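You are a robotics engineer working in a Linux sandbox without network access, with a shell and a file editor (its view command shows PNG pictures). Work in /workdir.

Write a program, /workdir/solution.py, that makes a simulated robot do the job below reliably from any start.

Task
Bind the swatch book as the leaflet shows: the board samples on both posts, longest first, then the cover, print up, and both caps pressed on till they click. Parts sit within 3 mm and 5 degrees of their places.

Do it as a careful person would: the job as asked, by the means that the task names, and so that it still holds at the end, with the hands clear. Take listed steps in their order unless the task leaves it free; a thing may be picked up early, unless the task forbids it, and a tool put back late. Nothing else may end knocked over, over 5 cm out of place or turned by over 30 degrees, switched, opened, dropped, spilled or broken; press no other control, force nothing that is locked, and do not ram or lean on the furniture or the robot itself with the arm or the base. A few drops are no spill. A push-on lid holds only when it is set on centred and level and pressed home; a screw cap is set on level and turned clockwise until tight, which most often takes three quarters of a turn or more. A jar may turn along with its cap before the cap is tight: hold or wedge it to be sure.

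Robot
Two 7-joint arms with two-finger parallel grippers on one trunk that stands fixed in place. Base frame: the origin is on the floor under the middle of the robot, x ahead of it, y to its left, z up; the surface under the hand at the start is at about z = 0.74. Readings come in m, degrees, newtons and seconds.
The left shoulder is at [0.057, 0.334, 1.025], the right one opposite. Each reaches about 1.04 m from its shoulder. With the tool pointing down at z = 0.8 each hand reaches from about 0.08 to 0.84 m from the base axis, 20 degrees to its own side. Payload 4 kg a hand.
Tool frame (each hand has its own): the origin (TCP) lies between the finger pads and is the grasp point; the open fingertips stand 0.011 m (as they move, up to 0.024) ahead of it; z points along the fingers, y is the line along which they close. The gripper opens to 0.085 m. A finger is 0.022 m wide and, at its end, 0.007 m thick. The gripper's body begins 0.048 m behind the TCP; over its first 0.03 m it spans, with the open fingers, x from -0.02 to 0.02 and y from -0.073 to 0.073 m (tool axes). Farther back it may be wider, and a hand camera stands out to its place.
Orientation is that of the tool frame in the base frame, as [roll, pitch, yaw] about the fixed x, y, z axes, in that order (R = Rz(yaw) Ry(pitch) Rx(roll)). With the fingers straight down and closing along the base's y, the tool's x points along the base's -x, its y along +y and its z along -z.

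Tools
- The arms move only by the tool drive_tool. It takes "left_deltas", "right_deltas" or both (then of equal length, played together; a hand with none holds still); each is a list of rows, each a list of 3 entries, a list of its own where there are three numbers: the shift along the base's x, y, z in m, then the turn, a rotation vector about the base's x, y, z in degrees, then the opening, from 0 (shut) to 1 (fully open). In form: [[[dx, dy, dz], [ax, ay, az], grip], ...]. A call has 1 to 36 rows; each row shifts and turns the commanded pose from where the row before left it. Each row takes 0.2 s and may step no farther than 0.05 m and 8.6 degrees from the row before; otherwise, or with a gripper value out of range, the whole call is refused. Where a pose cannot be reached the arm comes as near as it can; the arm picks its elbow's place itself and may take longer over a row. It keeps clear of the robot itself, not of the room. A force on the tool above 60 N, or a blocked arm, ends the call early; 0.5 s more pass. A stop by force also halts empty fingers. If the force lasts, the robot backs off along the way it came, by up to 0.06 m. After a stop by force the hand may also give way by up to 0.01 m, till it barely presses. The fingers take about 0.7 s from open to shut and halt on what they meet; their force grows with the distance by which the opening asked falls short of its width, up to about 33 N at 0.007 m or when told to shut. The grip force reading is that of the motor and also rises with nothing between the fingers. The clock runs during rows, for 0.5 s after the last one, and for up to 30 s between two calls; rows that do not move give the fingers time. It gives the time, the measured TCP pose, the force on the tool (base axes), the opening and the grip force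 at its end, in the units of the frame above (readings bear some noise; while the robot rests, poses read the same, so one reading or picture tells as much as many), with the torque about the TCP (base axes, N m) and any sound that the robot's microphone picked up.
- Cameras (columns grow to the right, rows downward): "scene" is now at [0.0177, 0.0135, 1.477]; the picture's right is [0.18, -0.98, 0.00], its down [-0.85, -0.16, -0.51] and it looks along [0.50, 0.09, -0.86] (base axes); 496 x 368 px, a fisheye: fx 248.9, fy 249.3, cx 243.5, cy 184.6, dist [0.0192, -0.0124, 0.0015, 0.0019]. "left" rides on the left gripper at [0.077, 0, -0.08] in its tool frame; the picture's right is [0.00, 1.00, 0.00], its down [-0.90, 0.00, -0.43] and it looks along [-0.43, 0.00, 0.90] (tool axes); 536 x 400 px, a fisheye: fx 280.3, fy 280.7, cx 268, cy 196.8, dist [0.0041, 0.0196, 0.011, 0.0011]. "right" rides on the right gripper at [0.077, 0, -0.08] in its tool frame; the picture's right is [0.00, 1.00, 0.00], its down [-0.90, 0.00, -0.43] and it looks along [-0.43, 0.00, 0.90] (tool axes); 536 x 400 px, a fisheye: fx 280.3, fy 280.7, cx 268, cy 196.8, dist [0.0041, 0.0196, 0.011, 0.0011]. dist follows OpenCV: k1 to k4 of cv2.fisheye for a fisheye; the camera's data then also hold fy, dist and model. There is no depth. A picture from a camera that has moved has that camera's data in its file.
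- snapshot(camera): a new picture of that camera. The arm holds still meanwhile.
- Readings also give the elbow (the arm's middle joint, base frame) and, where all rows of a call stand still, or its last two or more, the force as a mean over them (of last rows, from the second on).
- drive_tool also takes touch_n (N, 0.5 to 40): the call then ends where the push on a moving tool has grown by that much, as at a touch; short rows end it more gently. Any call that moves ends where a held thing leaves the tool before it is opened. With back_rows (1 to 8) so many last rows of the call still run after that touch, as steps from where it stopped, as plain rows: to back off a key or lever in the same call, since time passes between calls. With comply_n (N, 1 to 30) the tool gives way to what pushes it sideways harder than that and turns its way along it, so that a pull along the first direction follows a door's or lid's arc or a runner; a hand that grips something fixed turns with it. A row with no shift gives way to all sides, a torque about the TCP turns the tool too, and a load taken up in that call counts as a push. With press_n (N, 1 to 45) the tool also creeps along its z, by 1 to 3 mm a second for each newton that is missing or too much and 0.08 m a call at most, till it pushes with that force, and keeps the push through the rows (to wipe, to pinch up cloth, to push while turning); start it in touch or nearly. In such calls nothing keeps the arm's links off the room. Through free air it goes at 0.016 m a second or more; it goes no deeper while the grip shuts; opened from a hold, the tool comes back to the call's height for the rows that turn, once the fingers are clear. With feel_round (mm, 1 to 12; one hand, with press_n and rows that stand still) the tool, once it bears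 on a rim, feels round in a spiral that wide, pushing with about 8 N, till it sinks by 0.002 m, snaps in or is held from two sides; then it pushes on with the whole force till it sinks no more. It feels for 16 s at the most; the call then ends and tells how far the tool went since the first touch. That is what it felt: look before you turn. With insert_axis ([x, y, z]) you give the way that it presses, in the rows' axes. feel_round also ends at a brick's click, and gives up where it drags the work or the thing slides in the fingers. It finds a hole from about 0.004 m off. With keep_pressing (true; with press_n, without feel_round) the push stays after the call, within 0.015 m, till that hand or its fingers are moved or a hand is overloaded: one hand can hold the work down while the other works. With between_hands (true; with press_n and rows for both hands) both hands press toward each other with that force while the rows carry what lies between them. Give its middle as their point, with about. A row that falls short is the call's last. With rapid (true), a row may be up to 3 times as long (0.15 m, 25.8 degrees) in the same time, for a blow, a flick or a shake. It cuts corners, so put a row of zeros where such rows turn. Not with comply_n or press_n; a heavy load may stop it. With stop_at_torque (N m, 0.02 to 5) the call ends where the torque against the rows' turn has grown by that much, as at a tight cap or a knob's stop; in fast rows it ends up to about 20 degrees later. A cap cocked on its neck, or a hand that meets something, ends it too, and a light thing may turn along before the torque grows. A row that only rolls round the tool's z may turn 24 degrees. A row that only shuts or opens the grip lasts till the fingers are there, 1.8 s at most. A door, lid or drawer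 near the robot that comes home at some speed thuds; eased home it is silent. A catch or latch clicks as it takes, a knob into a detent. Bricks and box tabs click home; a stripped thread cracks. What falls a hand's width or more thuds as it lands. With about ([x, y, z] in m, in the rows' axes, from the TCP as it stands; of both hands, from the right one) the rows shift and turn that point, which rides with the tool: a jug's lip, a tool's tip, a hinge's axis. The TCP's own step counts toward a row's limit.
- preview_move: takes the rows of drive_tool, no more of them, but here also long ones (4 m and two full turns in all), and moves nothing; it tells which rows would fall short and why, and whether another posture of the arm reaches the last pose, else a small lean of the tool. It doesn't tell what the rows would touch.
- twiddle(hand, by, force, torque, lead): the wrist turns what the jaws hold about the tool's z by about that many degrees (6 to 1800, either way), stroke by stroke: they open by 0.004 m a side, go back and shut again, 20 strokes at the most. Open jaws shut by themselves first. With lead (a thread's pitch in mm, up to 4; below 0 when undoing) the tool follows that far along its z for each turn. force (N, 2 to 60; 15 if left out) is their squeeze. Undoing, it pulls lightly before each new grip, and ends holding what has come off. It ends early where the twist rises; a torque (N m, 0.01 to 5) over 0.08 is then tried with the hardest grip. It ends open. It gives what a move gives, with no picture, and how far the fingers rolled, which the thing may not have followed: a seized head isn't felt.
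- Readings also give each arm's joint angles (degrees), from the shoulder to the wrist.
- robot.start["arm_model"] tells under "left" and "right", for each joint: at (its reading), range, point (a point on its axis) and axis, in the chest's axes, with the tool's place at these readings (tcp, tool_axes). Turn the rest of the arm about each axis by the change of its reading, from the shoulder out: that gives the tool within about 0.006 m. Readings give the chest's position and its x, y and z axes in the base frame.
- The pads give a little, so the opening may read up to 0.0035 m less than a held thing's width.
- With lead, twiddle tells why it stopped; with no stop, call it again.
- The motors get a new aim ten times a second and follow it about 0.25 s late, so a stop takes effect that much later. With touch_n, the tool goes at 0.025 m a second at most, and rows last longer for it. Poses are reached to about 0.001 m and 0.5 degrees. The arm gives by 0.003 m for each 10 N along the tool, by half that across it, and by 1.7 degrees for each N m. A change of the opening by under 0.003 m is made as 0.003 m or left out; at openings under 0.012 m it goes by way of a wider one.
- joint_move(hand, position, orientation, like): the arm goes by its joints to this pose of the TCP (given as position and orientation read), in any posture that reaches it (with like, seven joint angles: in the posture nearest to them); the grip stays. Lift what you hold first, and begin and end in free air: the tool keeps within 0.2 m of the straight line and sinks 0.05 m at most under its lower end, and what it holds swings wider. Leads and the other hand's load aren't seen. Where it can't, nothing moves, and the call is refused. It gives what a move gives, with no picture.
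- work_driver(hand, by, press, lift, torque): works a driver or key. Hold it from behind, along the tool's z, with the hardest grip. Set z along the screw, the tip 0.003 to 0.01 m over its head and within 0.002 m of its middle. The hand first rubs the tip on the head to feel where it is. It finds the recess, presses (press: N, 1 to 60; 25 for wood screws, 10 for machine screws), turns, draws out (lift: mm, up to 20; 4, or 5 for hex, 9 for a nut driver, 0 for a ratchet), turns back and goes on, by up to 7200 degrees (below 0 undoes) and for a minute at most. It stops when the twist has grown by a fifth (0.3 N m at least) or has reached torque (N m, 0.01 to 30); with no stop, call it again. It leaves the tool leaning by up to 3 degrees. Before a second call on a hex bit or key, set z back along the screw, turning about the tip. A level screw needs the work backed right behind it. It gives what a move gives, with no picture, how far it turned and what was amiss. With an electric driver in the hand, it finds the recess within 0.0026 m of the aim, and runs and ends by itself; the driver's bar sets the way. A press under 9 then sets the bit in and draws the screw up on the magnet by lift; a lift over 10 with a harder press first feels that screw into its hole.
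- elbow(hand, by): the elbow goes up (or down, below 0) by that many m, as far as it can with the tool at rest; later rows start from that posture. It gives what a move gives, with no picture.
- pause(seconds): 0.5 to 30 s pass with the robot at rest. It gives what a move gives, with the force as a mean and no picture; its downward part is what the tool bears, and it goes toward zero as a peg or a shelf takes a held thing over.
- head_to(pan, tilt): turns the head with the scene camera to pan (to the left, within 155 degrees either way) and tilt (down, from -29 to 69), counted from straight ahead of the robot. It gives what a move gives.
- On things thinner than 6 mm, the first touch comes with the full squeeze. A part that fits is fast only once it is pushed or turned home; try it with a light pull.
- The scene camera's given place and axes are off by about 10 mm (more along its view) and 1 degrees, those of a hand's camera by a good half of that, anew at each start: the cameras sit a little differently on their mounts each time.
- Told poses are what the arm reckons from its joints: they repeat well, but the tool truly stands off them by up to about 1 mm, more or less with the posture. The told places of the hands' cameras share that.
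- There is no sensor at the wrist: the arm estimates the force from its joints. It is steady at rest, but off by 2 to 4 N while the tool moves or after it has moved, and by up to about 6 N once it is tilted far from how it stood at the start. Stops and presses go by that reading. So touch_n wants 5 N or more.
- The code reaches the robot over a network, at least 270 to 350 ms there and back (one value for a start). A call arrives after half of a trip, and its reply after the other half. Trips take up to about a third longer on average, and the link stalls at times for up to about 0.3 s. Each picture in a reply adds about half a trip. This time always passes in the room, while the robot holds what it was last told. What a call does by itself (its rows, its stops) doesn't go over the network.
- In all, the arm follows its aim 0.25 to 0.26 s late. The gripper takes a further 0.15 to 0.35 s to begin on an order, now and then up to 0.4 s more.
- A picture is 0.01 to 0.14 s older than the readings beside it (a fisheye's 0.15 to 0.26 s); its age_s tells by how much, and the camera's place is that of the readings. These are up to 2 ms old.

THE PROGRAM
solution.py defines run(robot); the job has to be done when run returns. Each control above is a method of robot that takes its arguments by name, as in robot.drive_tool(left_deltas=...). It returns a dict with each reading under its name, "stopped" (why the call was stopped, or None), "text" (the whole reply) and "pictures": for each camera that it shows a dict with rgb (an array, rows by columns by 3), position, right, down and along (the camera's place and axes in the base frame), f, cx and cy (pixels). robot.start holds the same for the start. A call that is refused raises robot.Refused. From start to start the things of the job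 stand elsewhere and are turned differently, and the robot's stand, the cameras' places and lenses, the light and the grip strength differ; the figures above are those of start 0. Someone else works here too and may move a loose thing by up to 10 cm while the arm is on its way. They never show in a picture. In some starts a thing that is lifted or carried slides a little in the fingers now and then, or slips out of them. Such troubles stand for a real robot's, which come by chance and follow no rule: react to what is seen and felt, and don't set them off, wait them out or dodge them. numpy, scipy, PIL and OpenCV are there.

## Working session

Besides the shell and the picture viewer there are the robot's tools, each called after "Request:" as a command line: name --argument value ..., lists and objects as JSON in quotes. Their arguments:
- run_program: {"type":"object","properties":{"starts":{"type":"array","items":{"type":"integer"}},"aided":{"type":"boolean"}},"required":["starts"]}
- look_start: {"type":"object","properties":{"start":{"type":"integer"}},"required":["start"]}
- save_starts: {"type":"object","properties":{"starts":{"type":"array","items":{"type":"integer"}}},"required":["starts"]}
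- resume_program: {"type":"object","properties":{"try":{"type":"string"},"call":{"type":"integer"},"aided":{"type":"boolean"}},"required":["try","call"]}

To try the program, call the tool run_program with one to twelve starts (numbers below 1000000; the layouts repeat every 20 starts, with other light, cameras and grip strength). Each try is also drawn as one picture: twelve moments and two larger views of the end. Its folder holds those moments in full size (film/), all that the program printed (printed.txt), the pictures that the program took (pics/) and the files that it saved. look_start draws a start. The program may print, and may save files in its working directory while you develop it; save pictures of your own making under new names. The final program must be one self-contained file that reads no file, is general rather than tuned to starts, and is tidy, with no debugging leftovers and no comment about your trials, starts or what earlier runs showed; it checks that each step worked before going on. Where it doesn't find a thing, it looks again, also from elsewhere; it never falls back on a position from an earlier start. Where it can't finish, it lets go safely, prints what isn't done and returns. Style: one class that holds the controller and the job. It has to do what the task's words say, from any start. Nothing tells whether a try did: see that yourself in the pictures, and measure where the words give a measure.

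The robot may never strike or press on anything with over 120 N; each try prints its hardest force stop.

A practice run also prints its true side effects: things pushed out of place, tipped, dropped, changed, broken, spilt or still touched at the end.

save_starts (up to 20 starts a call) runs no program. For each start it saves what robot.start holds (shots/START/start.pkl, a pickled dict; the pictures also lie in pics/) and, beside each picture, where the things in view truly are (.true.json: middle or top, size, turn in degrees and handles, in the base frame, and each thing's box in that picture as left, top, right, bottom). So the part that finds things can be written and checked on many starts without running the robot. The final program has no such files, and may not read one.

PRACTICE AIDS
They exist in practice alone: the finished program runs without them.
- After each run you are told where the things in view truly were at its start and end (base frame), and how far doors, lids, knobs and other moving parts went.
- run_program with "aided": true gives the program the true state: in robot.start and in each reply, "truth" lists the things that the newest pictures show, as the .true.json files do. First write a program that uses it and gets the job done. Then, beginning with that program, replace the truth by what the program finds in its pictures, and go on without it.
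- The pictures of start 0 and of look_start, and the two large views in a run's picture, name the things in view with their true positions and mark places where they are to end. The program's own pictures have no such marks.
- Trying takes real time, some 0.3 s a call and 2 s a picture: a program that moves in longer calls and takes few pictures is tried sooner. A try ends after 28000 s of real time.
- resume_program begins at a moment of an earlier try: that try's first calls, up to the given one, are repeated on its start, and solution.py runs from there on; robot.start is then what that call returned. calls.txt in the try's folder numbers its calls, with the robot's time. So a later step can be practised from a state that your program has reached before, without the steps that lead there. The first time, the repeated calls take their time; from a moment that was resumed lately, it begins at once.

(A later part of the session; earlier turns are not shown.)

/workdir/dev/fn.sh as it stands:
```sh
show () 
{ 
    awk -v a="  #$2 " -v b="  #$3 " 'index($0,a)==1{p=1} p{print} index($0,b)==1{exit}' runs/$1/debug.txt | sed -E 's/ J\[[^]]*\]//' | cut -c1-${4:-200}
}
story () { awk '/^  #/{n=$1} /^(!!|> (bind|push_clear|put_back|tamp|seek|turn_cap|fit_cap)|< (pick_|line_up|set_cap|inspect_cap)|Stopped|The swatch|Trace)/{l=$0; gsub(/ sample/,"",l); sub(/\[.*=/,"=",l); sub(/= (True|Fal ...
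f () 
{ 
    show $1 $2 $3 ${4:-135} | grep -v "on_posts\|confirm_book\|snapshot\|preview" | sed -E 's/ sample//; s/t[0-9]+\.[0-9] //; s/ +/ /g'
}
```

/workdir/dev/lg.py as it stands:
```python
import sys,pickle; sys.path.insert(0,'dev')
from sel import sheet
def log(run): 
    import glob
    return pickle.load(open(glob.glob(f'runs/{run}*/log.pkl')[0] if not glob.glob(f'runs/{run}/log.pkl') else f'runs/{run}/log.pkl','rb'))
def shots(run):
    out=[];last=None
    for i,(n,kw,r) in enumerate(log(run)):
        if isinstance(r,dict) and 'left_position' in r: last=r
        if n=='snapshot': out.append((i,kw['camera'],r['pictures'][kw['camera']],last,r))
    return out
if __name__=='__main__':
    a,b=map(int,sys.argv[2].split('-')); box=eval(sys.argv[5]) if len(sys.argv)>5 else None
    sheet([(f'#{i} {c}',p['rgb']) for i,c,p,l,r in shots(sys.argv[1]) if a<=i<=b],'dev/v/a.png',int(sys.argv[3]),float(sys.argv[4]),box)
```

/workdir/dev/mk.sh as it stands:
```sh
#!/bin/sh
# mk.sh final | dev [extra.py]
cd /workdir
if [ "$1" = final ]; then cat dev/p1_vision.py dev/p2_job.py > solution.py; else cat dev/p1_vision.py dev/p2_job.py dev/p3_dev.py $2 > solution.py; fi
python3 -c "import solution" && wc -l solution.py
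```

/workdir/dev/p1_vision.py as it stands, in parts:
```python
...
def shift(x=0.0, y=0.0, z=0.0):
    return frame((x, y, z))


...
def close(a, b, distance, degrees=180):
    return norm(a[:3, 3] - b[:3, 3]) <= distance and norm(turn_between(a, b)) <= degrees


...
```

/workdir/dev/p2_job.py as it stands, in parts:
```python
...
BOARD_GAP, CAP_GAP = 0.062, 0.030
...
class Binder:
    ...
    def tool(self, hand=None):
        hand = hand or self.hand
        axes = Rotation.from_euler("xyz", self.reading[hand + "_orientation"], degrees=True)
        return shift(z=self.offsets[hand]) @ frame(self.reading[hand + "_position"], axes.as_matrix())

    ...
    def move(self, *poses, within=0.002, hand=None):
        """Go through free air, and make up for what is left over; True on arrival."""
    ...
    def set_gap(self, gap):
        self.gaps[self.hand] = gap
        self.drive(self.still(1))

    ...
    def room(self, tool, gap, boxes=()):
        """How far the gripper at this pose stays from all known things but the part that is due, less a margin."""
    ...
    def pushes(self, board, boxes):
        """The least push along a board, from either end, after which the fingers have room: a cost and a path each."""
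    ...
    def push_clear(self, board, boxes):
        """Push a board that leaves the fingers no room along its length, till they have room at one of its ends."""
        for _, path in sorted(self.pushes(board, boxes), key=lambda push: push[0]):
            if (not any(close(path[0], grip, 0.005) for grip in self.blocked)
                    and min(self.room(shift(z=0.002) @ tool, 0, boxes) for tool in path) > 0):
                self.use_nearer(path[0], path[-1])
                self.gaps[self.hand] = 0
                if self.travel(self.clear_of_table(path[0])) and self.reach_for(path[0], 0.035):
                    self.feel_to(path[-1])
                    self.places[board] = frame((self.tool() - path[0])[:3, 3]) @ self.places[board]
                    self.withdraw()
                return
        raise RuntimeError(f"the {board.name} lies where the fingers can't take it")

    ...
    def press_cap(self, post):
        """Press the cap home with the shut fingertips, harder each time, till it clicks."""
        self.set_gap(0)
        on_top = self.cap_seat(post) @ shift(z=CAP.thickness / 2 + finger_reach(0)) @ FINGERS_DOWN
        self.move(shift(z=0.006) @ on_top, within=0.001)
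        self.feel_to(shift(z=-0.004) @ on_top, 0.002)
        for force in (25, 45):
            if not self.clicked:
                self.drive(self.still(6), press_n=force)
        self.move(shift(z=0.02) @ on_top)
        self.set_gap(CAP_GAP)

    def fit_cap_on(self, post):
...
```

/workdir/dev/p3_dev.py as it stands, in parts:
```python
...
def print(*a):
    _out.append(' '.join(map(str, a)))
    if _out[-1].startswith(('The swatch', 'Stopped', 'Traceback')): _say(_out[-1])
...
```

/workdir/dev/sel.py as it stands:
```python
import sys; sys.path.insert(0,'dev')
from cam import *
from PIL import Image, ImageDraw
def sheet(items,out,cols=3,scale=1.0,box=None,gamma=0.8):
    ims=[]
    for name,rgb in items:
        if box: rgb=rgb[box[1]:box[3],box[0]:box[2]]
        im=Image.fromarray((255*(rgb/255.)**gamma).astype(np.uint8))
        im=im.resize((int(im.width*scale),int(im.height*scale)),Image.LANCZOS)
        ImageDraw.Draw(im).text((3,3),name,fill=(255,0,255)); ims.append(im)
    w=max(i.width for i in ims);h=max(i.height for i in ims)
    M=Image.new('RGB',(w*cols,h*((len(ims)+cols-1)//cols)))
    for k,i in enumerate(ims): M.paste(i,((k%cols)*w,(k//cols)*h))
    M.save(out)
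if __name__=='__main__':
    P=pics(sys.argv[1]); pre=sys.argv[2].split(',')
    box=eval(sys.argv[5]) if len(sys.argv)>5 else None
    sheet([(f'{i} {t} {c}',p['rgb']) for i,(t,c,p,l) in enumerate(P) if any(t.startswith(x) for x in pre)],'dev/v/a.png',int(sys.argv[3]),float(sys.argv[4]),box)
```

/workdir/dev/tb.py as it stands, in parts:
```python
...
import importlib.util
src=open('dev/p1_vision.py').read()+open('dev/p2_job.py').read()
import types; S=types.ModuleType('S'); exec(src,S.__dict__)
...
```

View /workdir/dev/v/b.png

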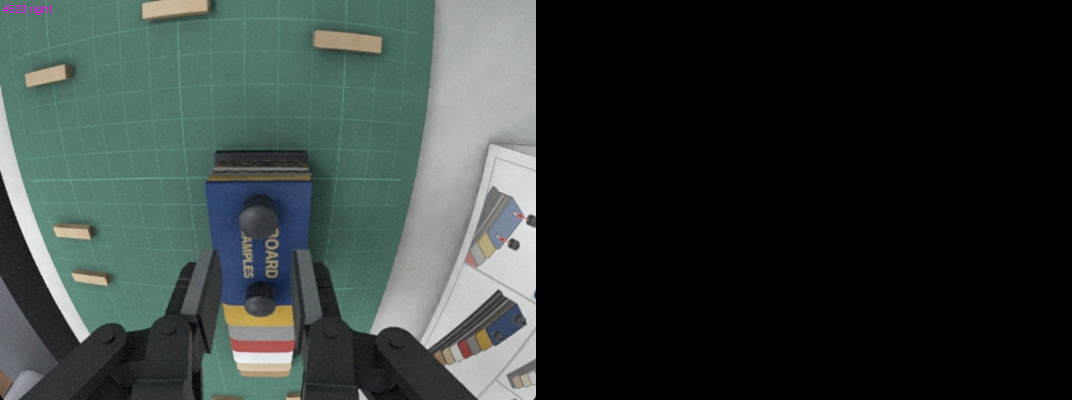

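View /workdir/dev/v/a.png

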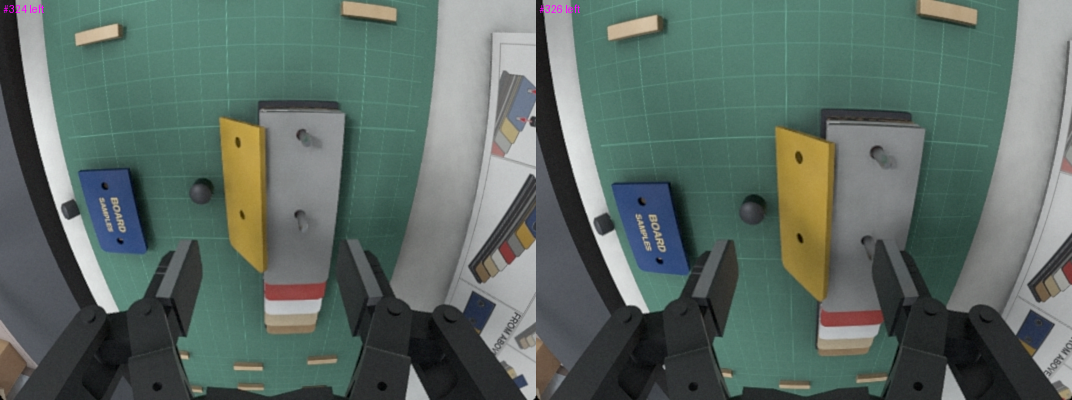

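```bash
cd /workdir && python3 - <<'EOF'
p='dev/p2_job.py'; s=open(p).read()
old='''        """Push a board that leaves the fingers no room along its length, till they have room at one of its ends."""
        for _, path in sorted(self.pushes(board, boxes), key=lambda push: push[0]):
            if (not any(close(path[0], grip, 0.005) for grip in self.blocked)
                    and min(self.room(shift(z=0.002) @ tool, 0, boxes) for tool in path) > 0):
'''
new='''        """Push a board along its length till the fingers have room at one of its ends.

        The loose caps in the boxes are nudged only where there is no other way.
        """
        for spared, (_, path) in product((boxes, []), sorted(self.pushes(board, boxes), key=lambda push: push[0])):
            if (not any(close(path[0], grip, 0.005) for grip in self.blocked)
                    and min(self.room(shift(z=0.002) @ tool, 0, spared) for tool in path) > 0):
'''
assert old in s; s=s.replace(old,new)
open(p,'w').write(s)
EOF
cat dev/bk.py; ls runs | tr '\n' ' '; python3 dev/bk.py 2>&1 | tail -40 | cut -c1-220
```

```text
# how the back moves over a run (truth), with the call at which it changes
import sys,glob,os; sys.path.insert(0,'dev')
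import numpy as np, lg
for d in sorted(glob.glob('runs/*')):
    run=os.path.basename(d)
    if not any(run.startswith(a) for a in sys.argv[1:]): continue
    last=None; out=[]
    for i,(n,kw,r) in enumerate(lg.log(run)):
        if n!='snapshot': continue
        for t in r.get('truth',[]):
            if t['name']=='swatch book back':
                c=(round(t['centre'][0]*1e3),round(t['centre'][1]*1e3),t['yaw'])
                if c!=last: out.append(f'#{i}:{c[0]},{c[1]},{c[2]:.0f}'); last=c
    print(run,' '.join(out))
002_start0 003_start0 004_start0 005_start0 006_start10 006_start11 006_start6 007_start14 007_start2 007_start6 008_start1 008_start11 008_start6 009_start22 009_start23 009_start24 009_start25 009_start27 009_start28 009_start29 009_start30 010_start25 010_start29 010_start32 010_start33 010_start34 010_start35 010_start36 010_start37 010_start38 010_start39 010_start40 010_start46 011_start41 011_start42 011_start43 011_start44 012_start41 012_start42 012_start43 012_start44 013_start41 013_start42 013_start43 013_start44 014_start43 015_start43 016_start41 016_start42 016_start43 016_start44 017_start0 017_start2 018_start3 018_start5 018_start7 018_start8 019_start12 019_start13 019_start15 019_start17 019_start26 019_start9 020_start15 020_start16 020_start18 020_start19 020_start26 020_start4 
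```

View /workdir/start0/pics/000_scene.png

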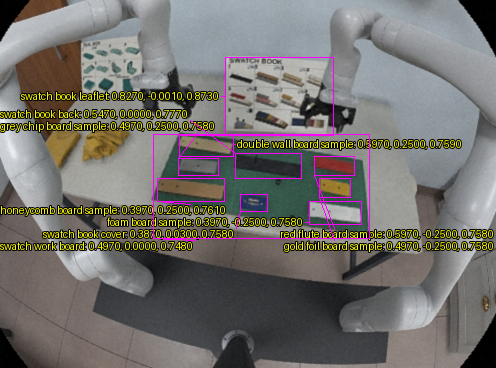

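```bash
cd /workdir && python3 dev/bk.py 010 017 018 2>&1 | cut -c1-260; sh dev/mk.sh dev dev/inj.py
```

```text
010_start25 #5:547,-100,-90 #70:547,-101,-90 #107:547,-100,-90 #164:547,-101,-90 #200:547,-100,-90 #237:547,-99,-90 #266:546,-101,-90 #301:547,-103,-90 #310:548,-103,-90
010_start29 #7:547,0,-90 #203:548,0,-90
010_start32 #5:497,100,-90 #68:498,100,-90 #217:498,100,-91 #226:499,100,-91 #254:499,99,-91 #265:498,95,-91
010_start33 #7:497,-50,-90 #55:498,-52,-90 #144:498,-53,-90 #229:499,-53,-90 #255:499,-53,-91 #264:499,-54,-91
010_start34 #5:447,-100,-90 #66:447,-101,-90 #198:447,-100,-90
010_start35 #7:547,0,-90 #197:547,-1,-90 #206:547,0,-90 #235:547,-1,-90
010_start36 #7:447,50,-90 #166:448,50,-90 #226:449,48,-91
010_start37 #7:547,0,-90 #48:547,-1,-90 #89:547,0,-90 #128:546,0,-90 #195:545,-1,-89 #204:545,0,-89 #235:545,-1,-89 #244:546,0,-89
010_start38 #7:497,0,-90
010_start39 #5:447,-100,-90
010_start40 #7:547,0,-90 #127:548,0,-90 #147:547,0,-90 #194:548,0,-90 #234:548,-1,-90 #243:549,0,-90
010_start46 #5:497,100,-90 #129:496,100,-90 #162:497,101,-90 #183:496,101,-90 #210:496,101,-89 #331:496,100,-89
017_start0 #7:547,0,-90
017_start2 #7:547,0,-90
018_start3 #7:547,0,-90 #186:547,-4,-90 #268:547,-3,-90 #305:547,-4,-90 #318:546,-5,-90
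018_start5 #5:547,-100,-90 #280:548,-100,-90 #289:549,-100,-90 #338:549,-100,-91
018_start7 #7:447,-50,-90 #340:448,-50,-90
018_start8 #7:497,-50,-90 #266:498,-52,-90 #275:499,-51,-90 #303:499,-52,-90
1629 solution.py
```

```bash
cd /workdir && . dev/fn.sh; f 010_start32 248 266 175; echo; f 018_start3 176 187 175; echo; f 018_start8 255 267 175
```

```text
< measure_hold (view) = False [-2.8, 0.7, -19.6] h-179.9 l1.3
 #249 r [500.4 198.7 835.4] [-179.5 1.4 88.9] F[-0.6 -1. -1.4] gap 17.5 
< line_up ([-28.0, 0.0, 67.5] h0.0 l0.0) = True [500.3, 172.8, 748.0] h-90.9 l0.0
 #250 r [500.5 198.4 824.5] [-179.5 1.4 88.9] F[-0.7 0.2 2.8] gap 17.5 {'touch_n': 6} 
 #251 r [500.6 198.4 823.6] [-179.5 1.3 89.2] F[-1. 0.3 0.4] gap 30.0 
 #252 r [500.5 199.2 844. ] [-179.6 1.3 89.2] F[-0.2 -0.7 0.1] gap 30.0 
< set_cap (-0.028) = True 
 #253 r [501.1 190.2 849.9] [-179.9 -0.1 89.2] F[-0.8 -0.6 -0.4] gap 30.0 
< find (back, view) = [501.5, 171.0, 788.0] h-90.8 l0.3 e1.00 r0.00 s0.50 m0.53 
< cap_on (-0.028) = True 
> press_cap (-0.028)
 #255 r [501. 190.2 849.5] [-179.8 0. 89.2] F[-1. -0.3 -0.7] gap 0.0 
 #256 r [501. 200.3 841.3] [179.7 -0.3 89.2] F[-0.4 -1.6 -0.2] gap 0.0 
 #257 r [501. 200. 836.] [-179.9 0. 89.2] F[-0.7 -0.5 2.3] gap 0.0 {'touch_n': 6} ["stopped in row 6 (right hand): the force on the tool changed by as much as w
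 #258 r [501.9 201.6 835.1] [179.7 -0.1 89.2] F[-5.5 -7.1 23.6] gap 0.0 {'press_n': 25} 
 #259 r [502.4 202.7 833.9] [179.4 -0.4 89.2] F[-10.4 -12.7 45.4] gap 0.0 {'press_n': 45} ['heard: snap']
 #260 r [502. 202.5 834.3] [179.7 -0.4 89.2] F[ 0.2 3.2 16.5] gap 0.0 
 #261 r [498.7 195.5 840.8] [-179.3 0.8 89.2] F[-0.2 -0.2 -1.7] gap 0.0 
 #262 r [501.2 199.8 855.5] [-179.9 0.1 89.2] F[-1.8 -0.1 -1.3] gap 0.0 
 #263 r [501.3 199.8 855.4] [-179.9 0.1 89.2] F[-1.8 0.1 -1.5] gap 30.0 
< press_cap (-0.028) = None 
 #264 r [500.9 190. 850.6] [-179.9 0. 89.7] F[-1. 1.7 -0.4] gap 30.0 
< find (back, view) = [500.3, 167.4, 788.2] h-90.3 l0.6 e1.00 r0.00 s0.34 m0.09 
< cap_on (-0.028) = True 
< fit_cap_on (-0.028) = None 
The swatch book is bound.
 #266 r [ 400.2 -420.4 1020.1] [-179.9 0. 89.6] F[-1.1 0.4 -0.7] gap 30.0 

 #177 r [ 497.6 -235.4 839.5] [-179.7 -0.2 87. ] F[-1.2 -0.4 2.9] gap 62.1 
 #178 r [ 497.4 -236. 809.5] [179.8 0. 87. ] F[-0.7 0.1 1.9] gap 62.1 {'touch_n': 6} 
 #179 r [ 497.9 -234.7 810.9] [-179.9 -0.6 87. ] F[-0.7 -1. 1.8] gap 62.1 
 #180 r [ 497.5 -235.5 809.6] [179.8 0. 87. ] F[ 0. -0.4 1.6] gap 62.1 
 #181 r [ 497.8 -235.7 773.8] [-179.7 -0.1 87. ] F[ 0.6 -1. 0.2] gap 62.1 {'touch_n': 6} 
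 #183 r [ 497.9 -235.2 774.5] [-179.9 -0.4 87.1] F[-1. -1.6 0. ] gap 51.9 
 #184 r [ 497.8 -235.2 839.6] [-179.9 -0.4 87.1] F[ 1.1 -1.2 -1.1] gap 51.9 
< pick_board (gold foil, view) = True 
!! MOVED back [485.3, 53.6, 748.0] h-100.1 l0.0
 #185 r [553.3 10.9 839.2] [-179.8 -0.3 80.1] F[ 0.5 -2.2 0.6] gap 51.9 
< measure_hold (view) = True [0.3, 0.2, -18.0] h-0.2 l0.4
< find (back, view) = None 
> seek (back)
 #187 r [477.4 35.6 981.1] [179.6 0.3 89.4] F[-0.8 -0.5 1. ] gap 51.9 

 #255 r [497.3 -6.3 842. ] [179.7 0. 89.4] F[-0.3 -0.9 2.1] gap 18.0 
< measure_hold (view) = True [-1.4, 0.8, -18.4] h90.0 l0.5
 #257 r [497.4 -4.8 833.4] [-179.6 0.2 89.9] F[-0.6 0.5 1.6] gap 18.0 
 #258 r [497.4 -4.8 833.6] [-179.6 0.2 89.9] F[-0.5 0.5 1.5] gap 18.0 
 #259 r [497.7 -6.3 833.6] [-179.6 0.2 89.9] F[-1. -0.2 1.3] gap 18.0 
< line_up ([28.0, 0.0, 67.5] h0.0 l0.0) = True [498.3, 23.9, 748.0] h-90.2 l0.0
 #260 r [498.1 -6.5 831.4] [-179.6 0.2 89.9] F[ 0. -0.1 1.2] gap 18.0 {'touch_n': 6} ["stopped in row 5 (right hand): the force on the tool changed by as much 
 #261 r [498.2 -5.9 823.5] [-179.8 -0.2 89.1] F[-2. -1.6 9. ] gap 18.0 {'press_n': 10, 'feel_round': 4} ['the right tool went since the first touch: [0.0002, -0
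 #262 r [498.2 -6. 823.6] [-179.8 -0.2 89.1] F[-0.7 -0.2 1.2] gap 29.9 
 #263 r [497.9 -6.5 838.1] [-179.5 0.2 89.6] F[-0.6 0.8 1.3] gap 29.9 
 #264 r [497.8 -6.3 844. ] [-179.7 -0.2 89.1] F[-0.9 1. -1. ] gap 29.9 
< set_cap (0.028) = True 
 #265 r [498.5 -13.8 849. ] [-179.7 -0.1 90. ] F[-1. -0.2 2.1] gap 29.9 
< find (back, view) = [498.8, 22.1, 789.7] h-90.0 l0.6 e0.90 r0.42 s1.00 m0.47 
< cap_on (0.028) = True 
> press_cap (0.028)
 #267 r [498.4 -13.9 848.9] [-179.7 -0.1 90. ] F[-1.1 -0.2 2. ] gap 0.0 
```

```bash
cd /workdir && cat > dev/bk2.py <<'EOF'
# jumps of the book (truth of the back, else of the bound honeycomb) between snapshots
import sys,glob,os,re; sys.path.insert(0,'dev')
import numpy as np, lg
for d in sorted(glob.glob('runs/*')):
    run=os.path.basename(d)
    if not any(run.startswith(a) for a in sys.argv[1:]): continue
    last=None; out=[]; first=None; li=0
    for i,(n,kw,r) in enumerate(lg.log(run)):
        if n!='snapshot': continue
        T={t['name']:t for t in r.get('truth',[])}
        t=T.get('swatch book back')
        if not t and first is not None:
            h=T.get('honeycomb board sample')
            if h and np.hypot(*(np.array(h['centre'][:2])-first))<0.012 and abs(h['centre'][2]-0.761)<0.0015: t=h
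        if t:
            c=np.array(t['centre'][:2])
            if first is None: first=c
            if last is not None and np.hypot(*(c-last))>0.0019: out.append(f'#{li}-{i}:{np.round((c-last)*1e3).astype(int).tolist()}')
            last=c; li=i
    print(run,np.round((last-first)*1e3),' '.join(out))
EOF
python3 dev/bk2.py 009 010 017 018 2>&1 | cut -c1-260
```

```text
009_start22 [2. 0.] 
009_start23 [1. 1.] 
009_start24 [1. 1.] 
009_start25 [0. 5.] #304-307:[0, 2]
009_start27 [-1.  4.] #205-213:[-1, 2]
009_start28 [ 0. -1.] #207-213:[-2, 0]
009_start29 [1. 0.] 
009_start30 [-4.  2.] 
010_start25 [ 1. -3.] #258-266:[-1, -2] #293-301:[1, -2]
010_start29 [1. 0.] 
010_start32 [ 1. -5.] #254-265:[-1, -4]
010_start33 [ 2. -4.] #51-55:[1, -2]
010_start34 [0. 0.] 
010_start35 [ 0. -1.] 
010_start36 [ 2. -2.] #220-226:[1, -2]
010_start37 [-1.  0.] 
010_start38 [-1.  0.] 
010_start39 [0. 0.] 
010_start40 [2. 0.] 
010_start46 [-1.  0.] 
017_start0 [0. 0.] 
017_start2 [0. 0.] 
018_start3 [-1. -5.] #182-186:[0, -4]
018_start5 [2. 0.] 
018_start7 [1. 0.] 
018_start8 [ 2. -2.] #256-266:[1, -2]
```

```bash
cd /workdir && . dev/fn.sh; grep -n "confirm_book.*True" runs/018_start3/debug.txt | sed -E 's/.*= True//' | tr '\n' ';' | cut -c1-1500; echo; f 018_start3 166 176 170; f 018_start3 186 196 170; python3 - <<'EOF'
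import sys; sys.path.insert(0,'dev')
import lg
for i,(n,kw,r) in enumerate(lg.log('018_start3')):
    if n=='snapshot' and 150<i<215:
        print(i,[(t['name'][:12],t['centre']) for t in r.get('truth',[]) if t['name'].startswith(('honey','swatch book back','grey'))])
EOF
```

```text
 [547.9, 74.5, 748.0] h-90.2 l0.0; [548.0, 73.8, 748.0] h-89.7 l0.0; [547.7, 73.6, 748.0] h-90.1 l0.0; [548.4, 74.0, 748.0] h-90.3 l0.0; [548.2, 73.8, 748.0] h-90.1 l0.0; [548.4, 73.5, 748.0] h-89.9 l0.0; [547.1, 74.5, 748.0] h-90.0 l0.0; [547.0, 74.4, 748.0] h-90.0 l0.0; [546.6, 74.6, 748.0] h-90.2 l0.0; [546.9, 74.4, 748.0] h-89.9 l0.0; [547.0, 74.7, 748.0] h-90.2 l0.0; [548.5, 73.7, 748.0] h-90.0 l0.0; [548.0, 73.3, 748.0] h-90.0 l0.0; [548.0, 73.3, 748.0] h-90.1 l0.0; [547.1, 71.1, 748.0] h-90.3 l0.0; [546.7, 70.9, 748.0] h-89.9 l0.0; [546.3, 71.1, 748.0] h-90.3 l0.0; [547.1, 71.4, 748.0] h-90.3 l0.0; [546.5, 70.9, 748.0] h-89.9 l0.0; [546.3, 71.2, 748.0] h-90.0 l0.0; [546.9, 71.2, 748.0] h-90.2 l0.0; [546.9, 71.4, 748.0] h-90.3 l0.0; [546.8, 72.2, 748.0] h-89.8 l0.0; [547.6, 71.7, 748.0] h-90.3 l0.0; [547.2, 71.3, 748.0] h-90.5 l0.0; [547.0, 70.6, 748.0] h-90.3 l0.0; [546.5, 68.2, 748.0] h-89.8 l0.0;

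< measure_hold (view) = True [0.5, 0.5, -19.2] h-0.5 l0.7
 #167 l [547.2 74. 804.8] [179.8 0.1 90.7] F[-1. -1. -0.7] gap 62.1 
 #168 l [547.2 74. 839.6] [179.8 0.1 90.7] F[-2.3 -0.9 -0.6] gap 62.1 
 #169 l [547.5 73.3 839.1] [-179.8 -0.1 90. ] F[-0.4 -1. -0.5] gap 62.1 
< find (grey chip, view) = [547.8, 73.5, 782.8] h-89.8 l0.5 e0.99 r0.88 s1.00 m0.21 
< bind (grey chip) = None 
> bind (gold foil)
!! MOVED gold foil [439.7, -307.3, 756.4] h-75.6 l0.8
 #171 l [ 400. 420.3 1020. ] [179.9 0.2 90. ] F[-2.2 0. -0.9] gap 62.1 
 #172 r [ 439.1 -306.7 840. ] [180. -0.1 104.1] F[-0.3 -1.6 1.3] gap 62.1 
< find (gold foil, view) = [497.6, -235.6, 756.1] h-93.0 l0.4 e0.98 r1.00 s1.00 m0.11 
 #174 r [ 498.3 -235.8 839.5] [179.8 0. 87. ] F[-2.2 0.7 2.8] gap 62.1 
< find (gold foil, view) = [497.8, -235.0, 756.6] h-93.0 l0.3 e1.00 r0.93 s1.00 m0.16 
< measure_hold (view) = True [0.3, 0.2, -18.0] h-0.2 l0.4
< find (back, view) = None 
> seek (back)
 #187 r [477.4 35.6 981.1] [179.6 0.3 89.4] F[-0.8 -0.5 1. ] gap 51.9 
< find (back, view, False) = [544.1, 20.0, 787.7] h91.0 l3.4 e0.91 r0.55 s0.69 m0.38 
< seek (back) = None 
 #189 r [470.3 47.5 841. ] [-179.9 -0.1 -88.7] F[-1.1 -2. 0.1] gap 51.9 
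< measure_hold (view) = True [-0.1, 0.2, -18.0] h-0.2 l0.6
< find (back, view) = [542.4, 70.5, 786.0] h-90.7 l5.0 e0.94 r0.60 s0.61 m0.24 
 #191 r [470.3 44.8 838.6] [-180. 0.2 89.2] F[-1.5 -1.4 0.6] gap 51.9 
< measure_hold (view) = True [0.2, 0.2, -18.0] h-0.1 l0.4
< find (back, view) = [542.3, 71.5, 786.7] h-89.7 l4.0 e1.00 r0.60 s0.73 m0.23 
 #193 r [547.3 71.5 833.4] [-179.7 -0.1 89.8] F[ 0. -0.6 -0.6] gap 51.9 
< measure_hold (view) = True [0.3, 0.2, -18.1] h-0.2 l0.4
 #195 r [545.8 71.2 825.2] [-179.9 -0.6 90.3] F[ 2.4 -1.7 0.8] gap 51.9 
 #196 r [547.3 70.8 824.4] [-179.7 -0.1 90.3] F[ 1.4 -0.9 0.8] gap 51.9 
151 [('honeycomb bo', [0.548, -0.001, 0.761]), ('grey chip bo', [0.497, 0.25, 0.758]), ('swatch book ', [0.547, 0.0, 0.777])]
157 [('honeycomb bo', [0.548, -0.001, 0.761]), ('grey chip bo', [0.497, 0.25, 0.758]), ('swatch book ', [0.547, 0.0, 0.777])]
161 [('honeycomb bo', [0.548, -0.001, 0.761]), ('grey chip bo', [0.471, 0.019, 0.821]), ('swatch book ', [0.547, 0.0, 0.777])]
163 [('honeycomb bo', [0.548, -0.001, 0.761]), ('grey chip bo', [0.548, 0.048, 0.817]), ('swatch book ', [0.547, 0.0, 0.777])]
166 [('honeycomb bo', [0.548, -0.001, 0.761]), ('grey chip bo', [0.547, 0.048, 0.787]), ('swatch book ', [0.547, 0.0, 0.777])]
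170 [('honeycomb bo', [0.548, -0.001, 0.761]), ('grey chip bo', [0.547, 0.048, 0.784]), ('swatch book ', [0.547, 0.0, 0.777])]
173 [('honeycomb bo', [0.548, -0.001, 0.761]), ('grey chip bo', [0.547, 0.048, 0.784]), ('swatch book ', [0.547, 0.0, 0.777])]
175 [('honeycomb bo', [0.548, -0.001, 0.761]), ('grey chip bo', [0.547, 0.048, 0.784]), ('swatch book ', [0.547, 0.0, 0.777])]
182 [('honeycomb bo', [0.548, -0.001, 0.761]), ('grey chip bo', [0.547, 0.048, 0.784]), ('swatch book ', [0.547, 0.0, 0.777])]
186 [('honeycomb bo', [0.547, -0.004, 0.761]), ('grey chip bo', [0.547, 0.045, 0.784]), ('swatch book ', [0.547, -0.004, 0.777])]
188 [('honeycomb bo', [0.547, -0.004, 0.761]), ('grey chip bo', [0.547, 0.045, 0.784]), ('swatch book ', [0.547, -0.004, 0.777])]
190 [('honeycomb bo', [0.547, -0.004, 0.761]), ('grey chip bo', [0.547, 0.045, 0.784]), ('swatch book ', [0.547, -0.004, 0.777])]
192 [('honeycomb bo', [0.547, -0.004, 0.761]), ('grey chip bo', [0.547, 0.045, 0.784]), ('swatch book ', [0.547, -0.004, 0.777])]
194 [('honeycomb bo', [0.547, -0.004, 0.761]), ('grey chip bo', [0.547, 0.045, 0.784]), ('swatch book ', [0.547, -0.004, 0.777])]
199 [('honeycomb bo', [0.547, -0.004, 0.761]), ('grey chip bo', [0.547, 0.045, 0.784]), ('swatch book ', [0.547, -0.004, 0.777])]
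203 [('honeycomb bo', [0.547, -0.004, 0.761]), ('grey chip bo', [0.547, 0.045, 0.784]), ('swatch book ', [0.547, -0.004, 0.777])]
205 [('honeycomb bo', [0.547, -0.004, 0.761]), ('grey chip bo', [0.547, 0.045, 0.784]), ('swatch book ', [0.547, -0.004, 0.777])]
207 [('honeycomb bo', [0.547, -0.004, 0.761]), ('grey chip bo', [0.547, 0.045, 0.784]), ('swatch book ', [0.547, -0.004, 0.777])]
213 [('honeycomb bo', [0.547, -0.004, 0.761]), ('grey chip bo', [0.547, 0.045, 0.784]), ('swatch book ', [0.547, -0.004, 0.777])]
```

```bash
cd /workdir && python3 - <<'EOF'
p='dev/p2_job.py'; s=open(p).read()
old='''        self.move(shift(z=0.02) @ on_top)
        self.set_gap(CAP_GAP)
'''
new='''        self.move(shift(z=0.03) @ self.tool(), within=0.015)
        self.set_gap(CAP_GAP)
'''
assert old in s; s=s.replace(old,new)
open(p,'w').write(s)
EOF
sh dev/mk.sh final; python3 -m pyflakes solution.py 2>&1 | head; python3 - <<'EOF'
import ast,re,collections
src=open('/workdir/solution.py').read(); t=ast.parse(src)
names=collections.Counter([n.id for n in ast.walk(t) if isinstance(n,ast.Name) and isinstance(n.ctx,ast.Load)]+[n.attr for n in ast.walk(t) if isinstance(n,ast.Attribute) and isinstance(n.ctx,ast.Load)])
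for n in ast.walk(t):
    if isinstance(n,ast.FunctionDef) and not names[n.name]: print('unused def',n.name)
    if isinstance(n,(ast.Import,ast.ImportFrom)):
        for a in n.names:
            if not names[(a.asname or a.name)]: print('unused import',a.name)
    if isinstance(n,ast.Name) and isinstance(n.ctx,ast.Store) and not names[n.id] and n.id!='_': print('unused name',n.id,n.lineno)
    if isinstance(n,ast.FunctionDef):
        loads={m.id for m in ast.walk(n) if isinstance(m,ast.Name) and isinstance(m.ctx,ast.Load)}
        for a in n.args.args:
            if a.arg not in loads: print('unused arg',n.name,a.arg)
        for m in ast.walk(n):
            if isinstance(m,ast.Name) and isinstance(m.ctx,ast.Store) and m.id not in loads and m.id!='_': print('unused local',n.name,m.id)
for i,l in enumerate(src.split('\n'),1):
    if len(l)>120: print(i,len(l),l.strip()[:150])
EOF
```

```text
1530 solution.py
python3.13: No module named pyflakes
unused def __init__
unused arg clear_of_table self
unused arg rise self
unused arg on_battens self
147 122 return apply(pose, [(x - part.lead, y * part.width / 2, 0) for x in np.linspace(0, part.length, 12) for y in (-1, 1)])
319 124 points, tangents, on_rim = np.vstack([points, more]), np.vstack([tangents, ways]), np.r_[on_rim, [True] * len(more)]
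364 121 found=merit[rows, best] > 0, blur=blur, on_rim=on_rim, scale=scale, share=len(points) / total)
381 128 slopes[:, column] = (function(values[unknowns] + 1e-6 * (np.arange(len(unknowns)) == column)) - residual) / 1e-6
411 123 found = SimpleNamespace(pose=posed(values[:6]), edges=0.0, rims=0.0, seen=0.0, miss=9.0, traces=[b[0] for b in blocks])
438 124 unknowns = np.r_[:7, slot(part, [0.03, 0.03, 0.0002, 0, 0, 0.1]), slot(id(edges.view), [0.0003] * 3 + [0.0008] * 3)]
471 131 ahead, behind = np.roll(np.dstack([light, match, known]), -1, axis), np.roll(np.dstack([light, match, known]), 1, axis)
511 123 """Whether the face at this pose is nearer in colour to that board than to any other; a sloping one may be in shade."""
566 121 """The middles of the largest patches of a board's colour in the square round middle: clear ones, then faint ones."""
656 122 fits += [fit(CAP, frame(place) @ turn(z=yaw) @ turn(y=tilt), views, reach, rise=0.005, tilt=20, blockers=blockers)
1077 125 self.move(frame(self.tool()[:3, 3], hover[:3, :3]), at_height(hover, max(hover[2, 3], self.tool()[2, 3])), hover)
1168 122 rest = level(self.homes[board], MAT_TOP + BATTEN_HEIGHT) @ shift(x, 0, finger_reach(width) - 0.002) @ FINGERS_DOWN
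1218 129 return norm(holes[:, :2] - [(post, 0) for post in POSTS], axis=1).max() < 0.0035 and holes[:, 2].max() < POST_TOP - 0.004
1227 130 self.feel_to(at_height(self.tool(), seated[2, 3] + max(0.0008, stack_top + 0.0015 - lowest_tip(seated, board.width))))
1253 126 middle = level(pose) @ shift(z=COVER.thickness / 2) @ turn(z=180 * (pose[:3, 0] @ self.mat[:3, 0] < 0)) @ FINGERS_DOWN
1374 124 cost = 20 * (askew > 8) + max(left - 12, 0) + 0.15 * abs(pitch) + 0.02 * abs(yaw - WORKING_YAW) + askew / 10
1389 121 """The tool's pitch at which a cap so held is set down upright or else on its side, and how far it then leans."""
1509 130 steps += [(f"the {name} cap pressed home", self.fit_cap_on, post) for name, post in zip(("first", "second"), POSTS[::-1])]
```

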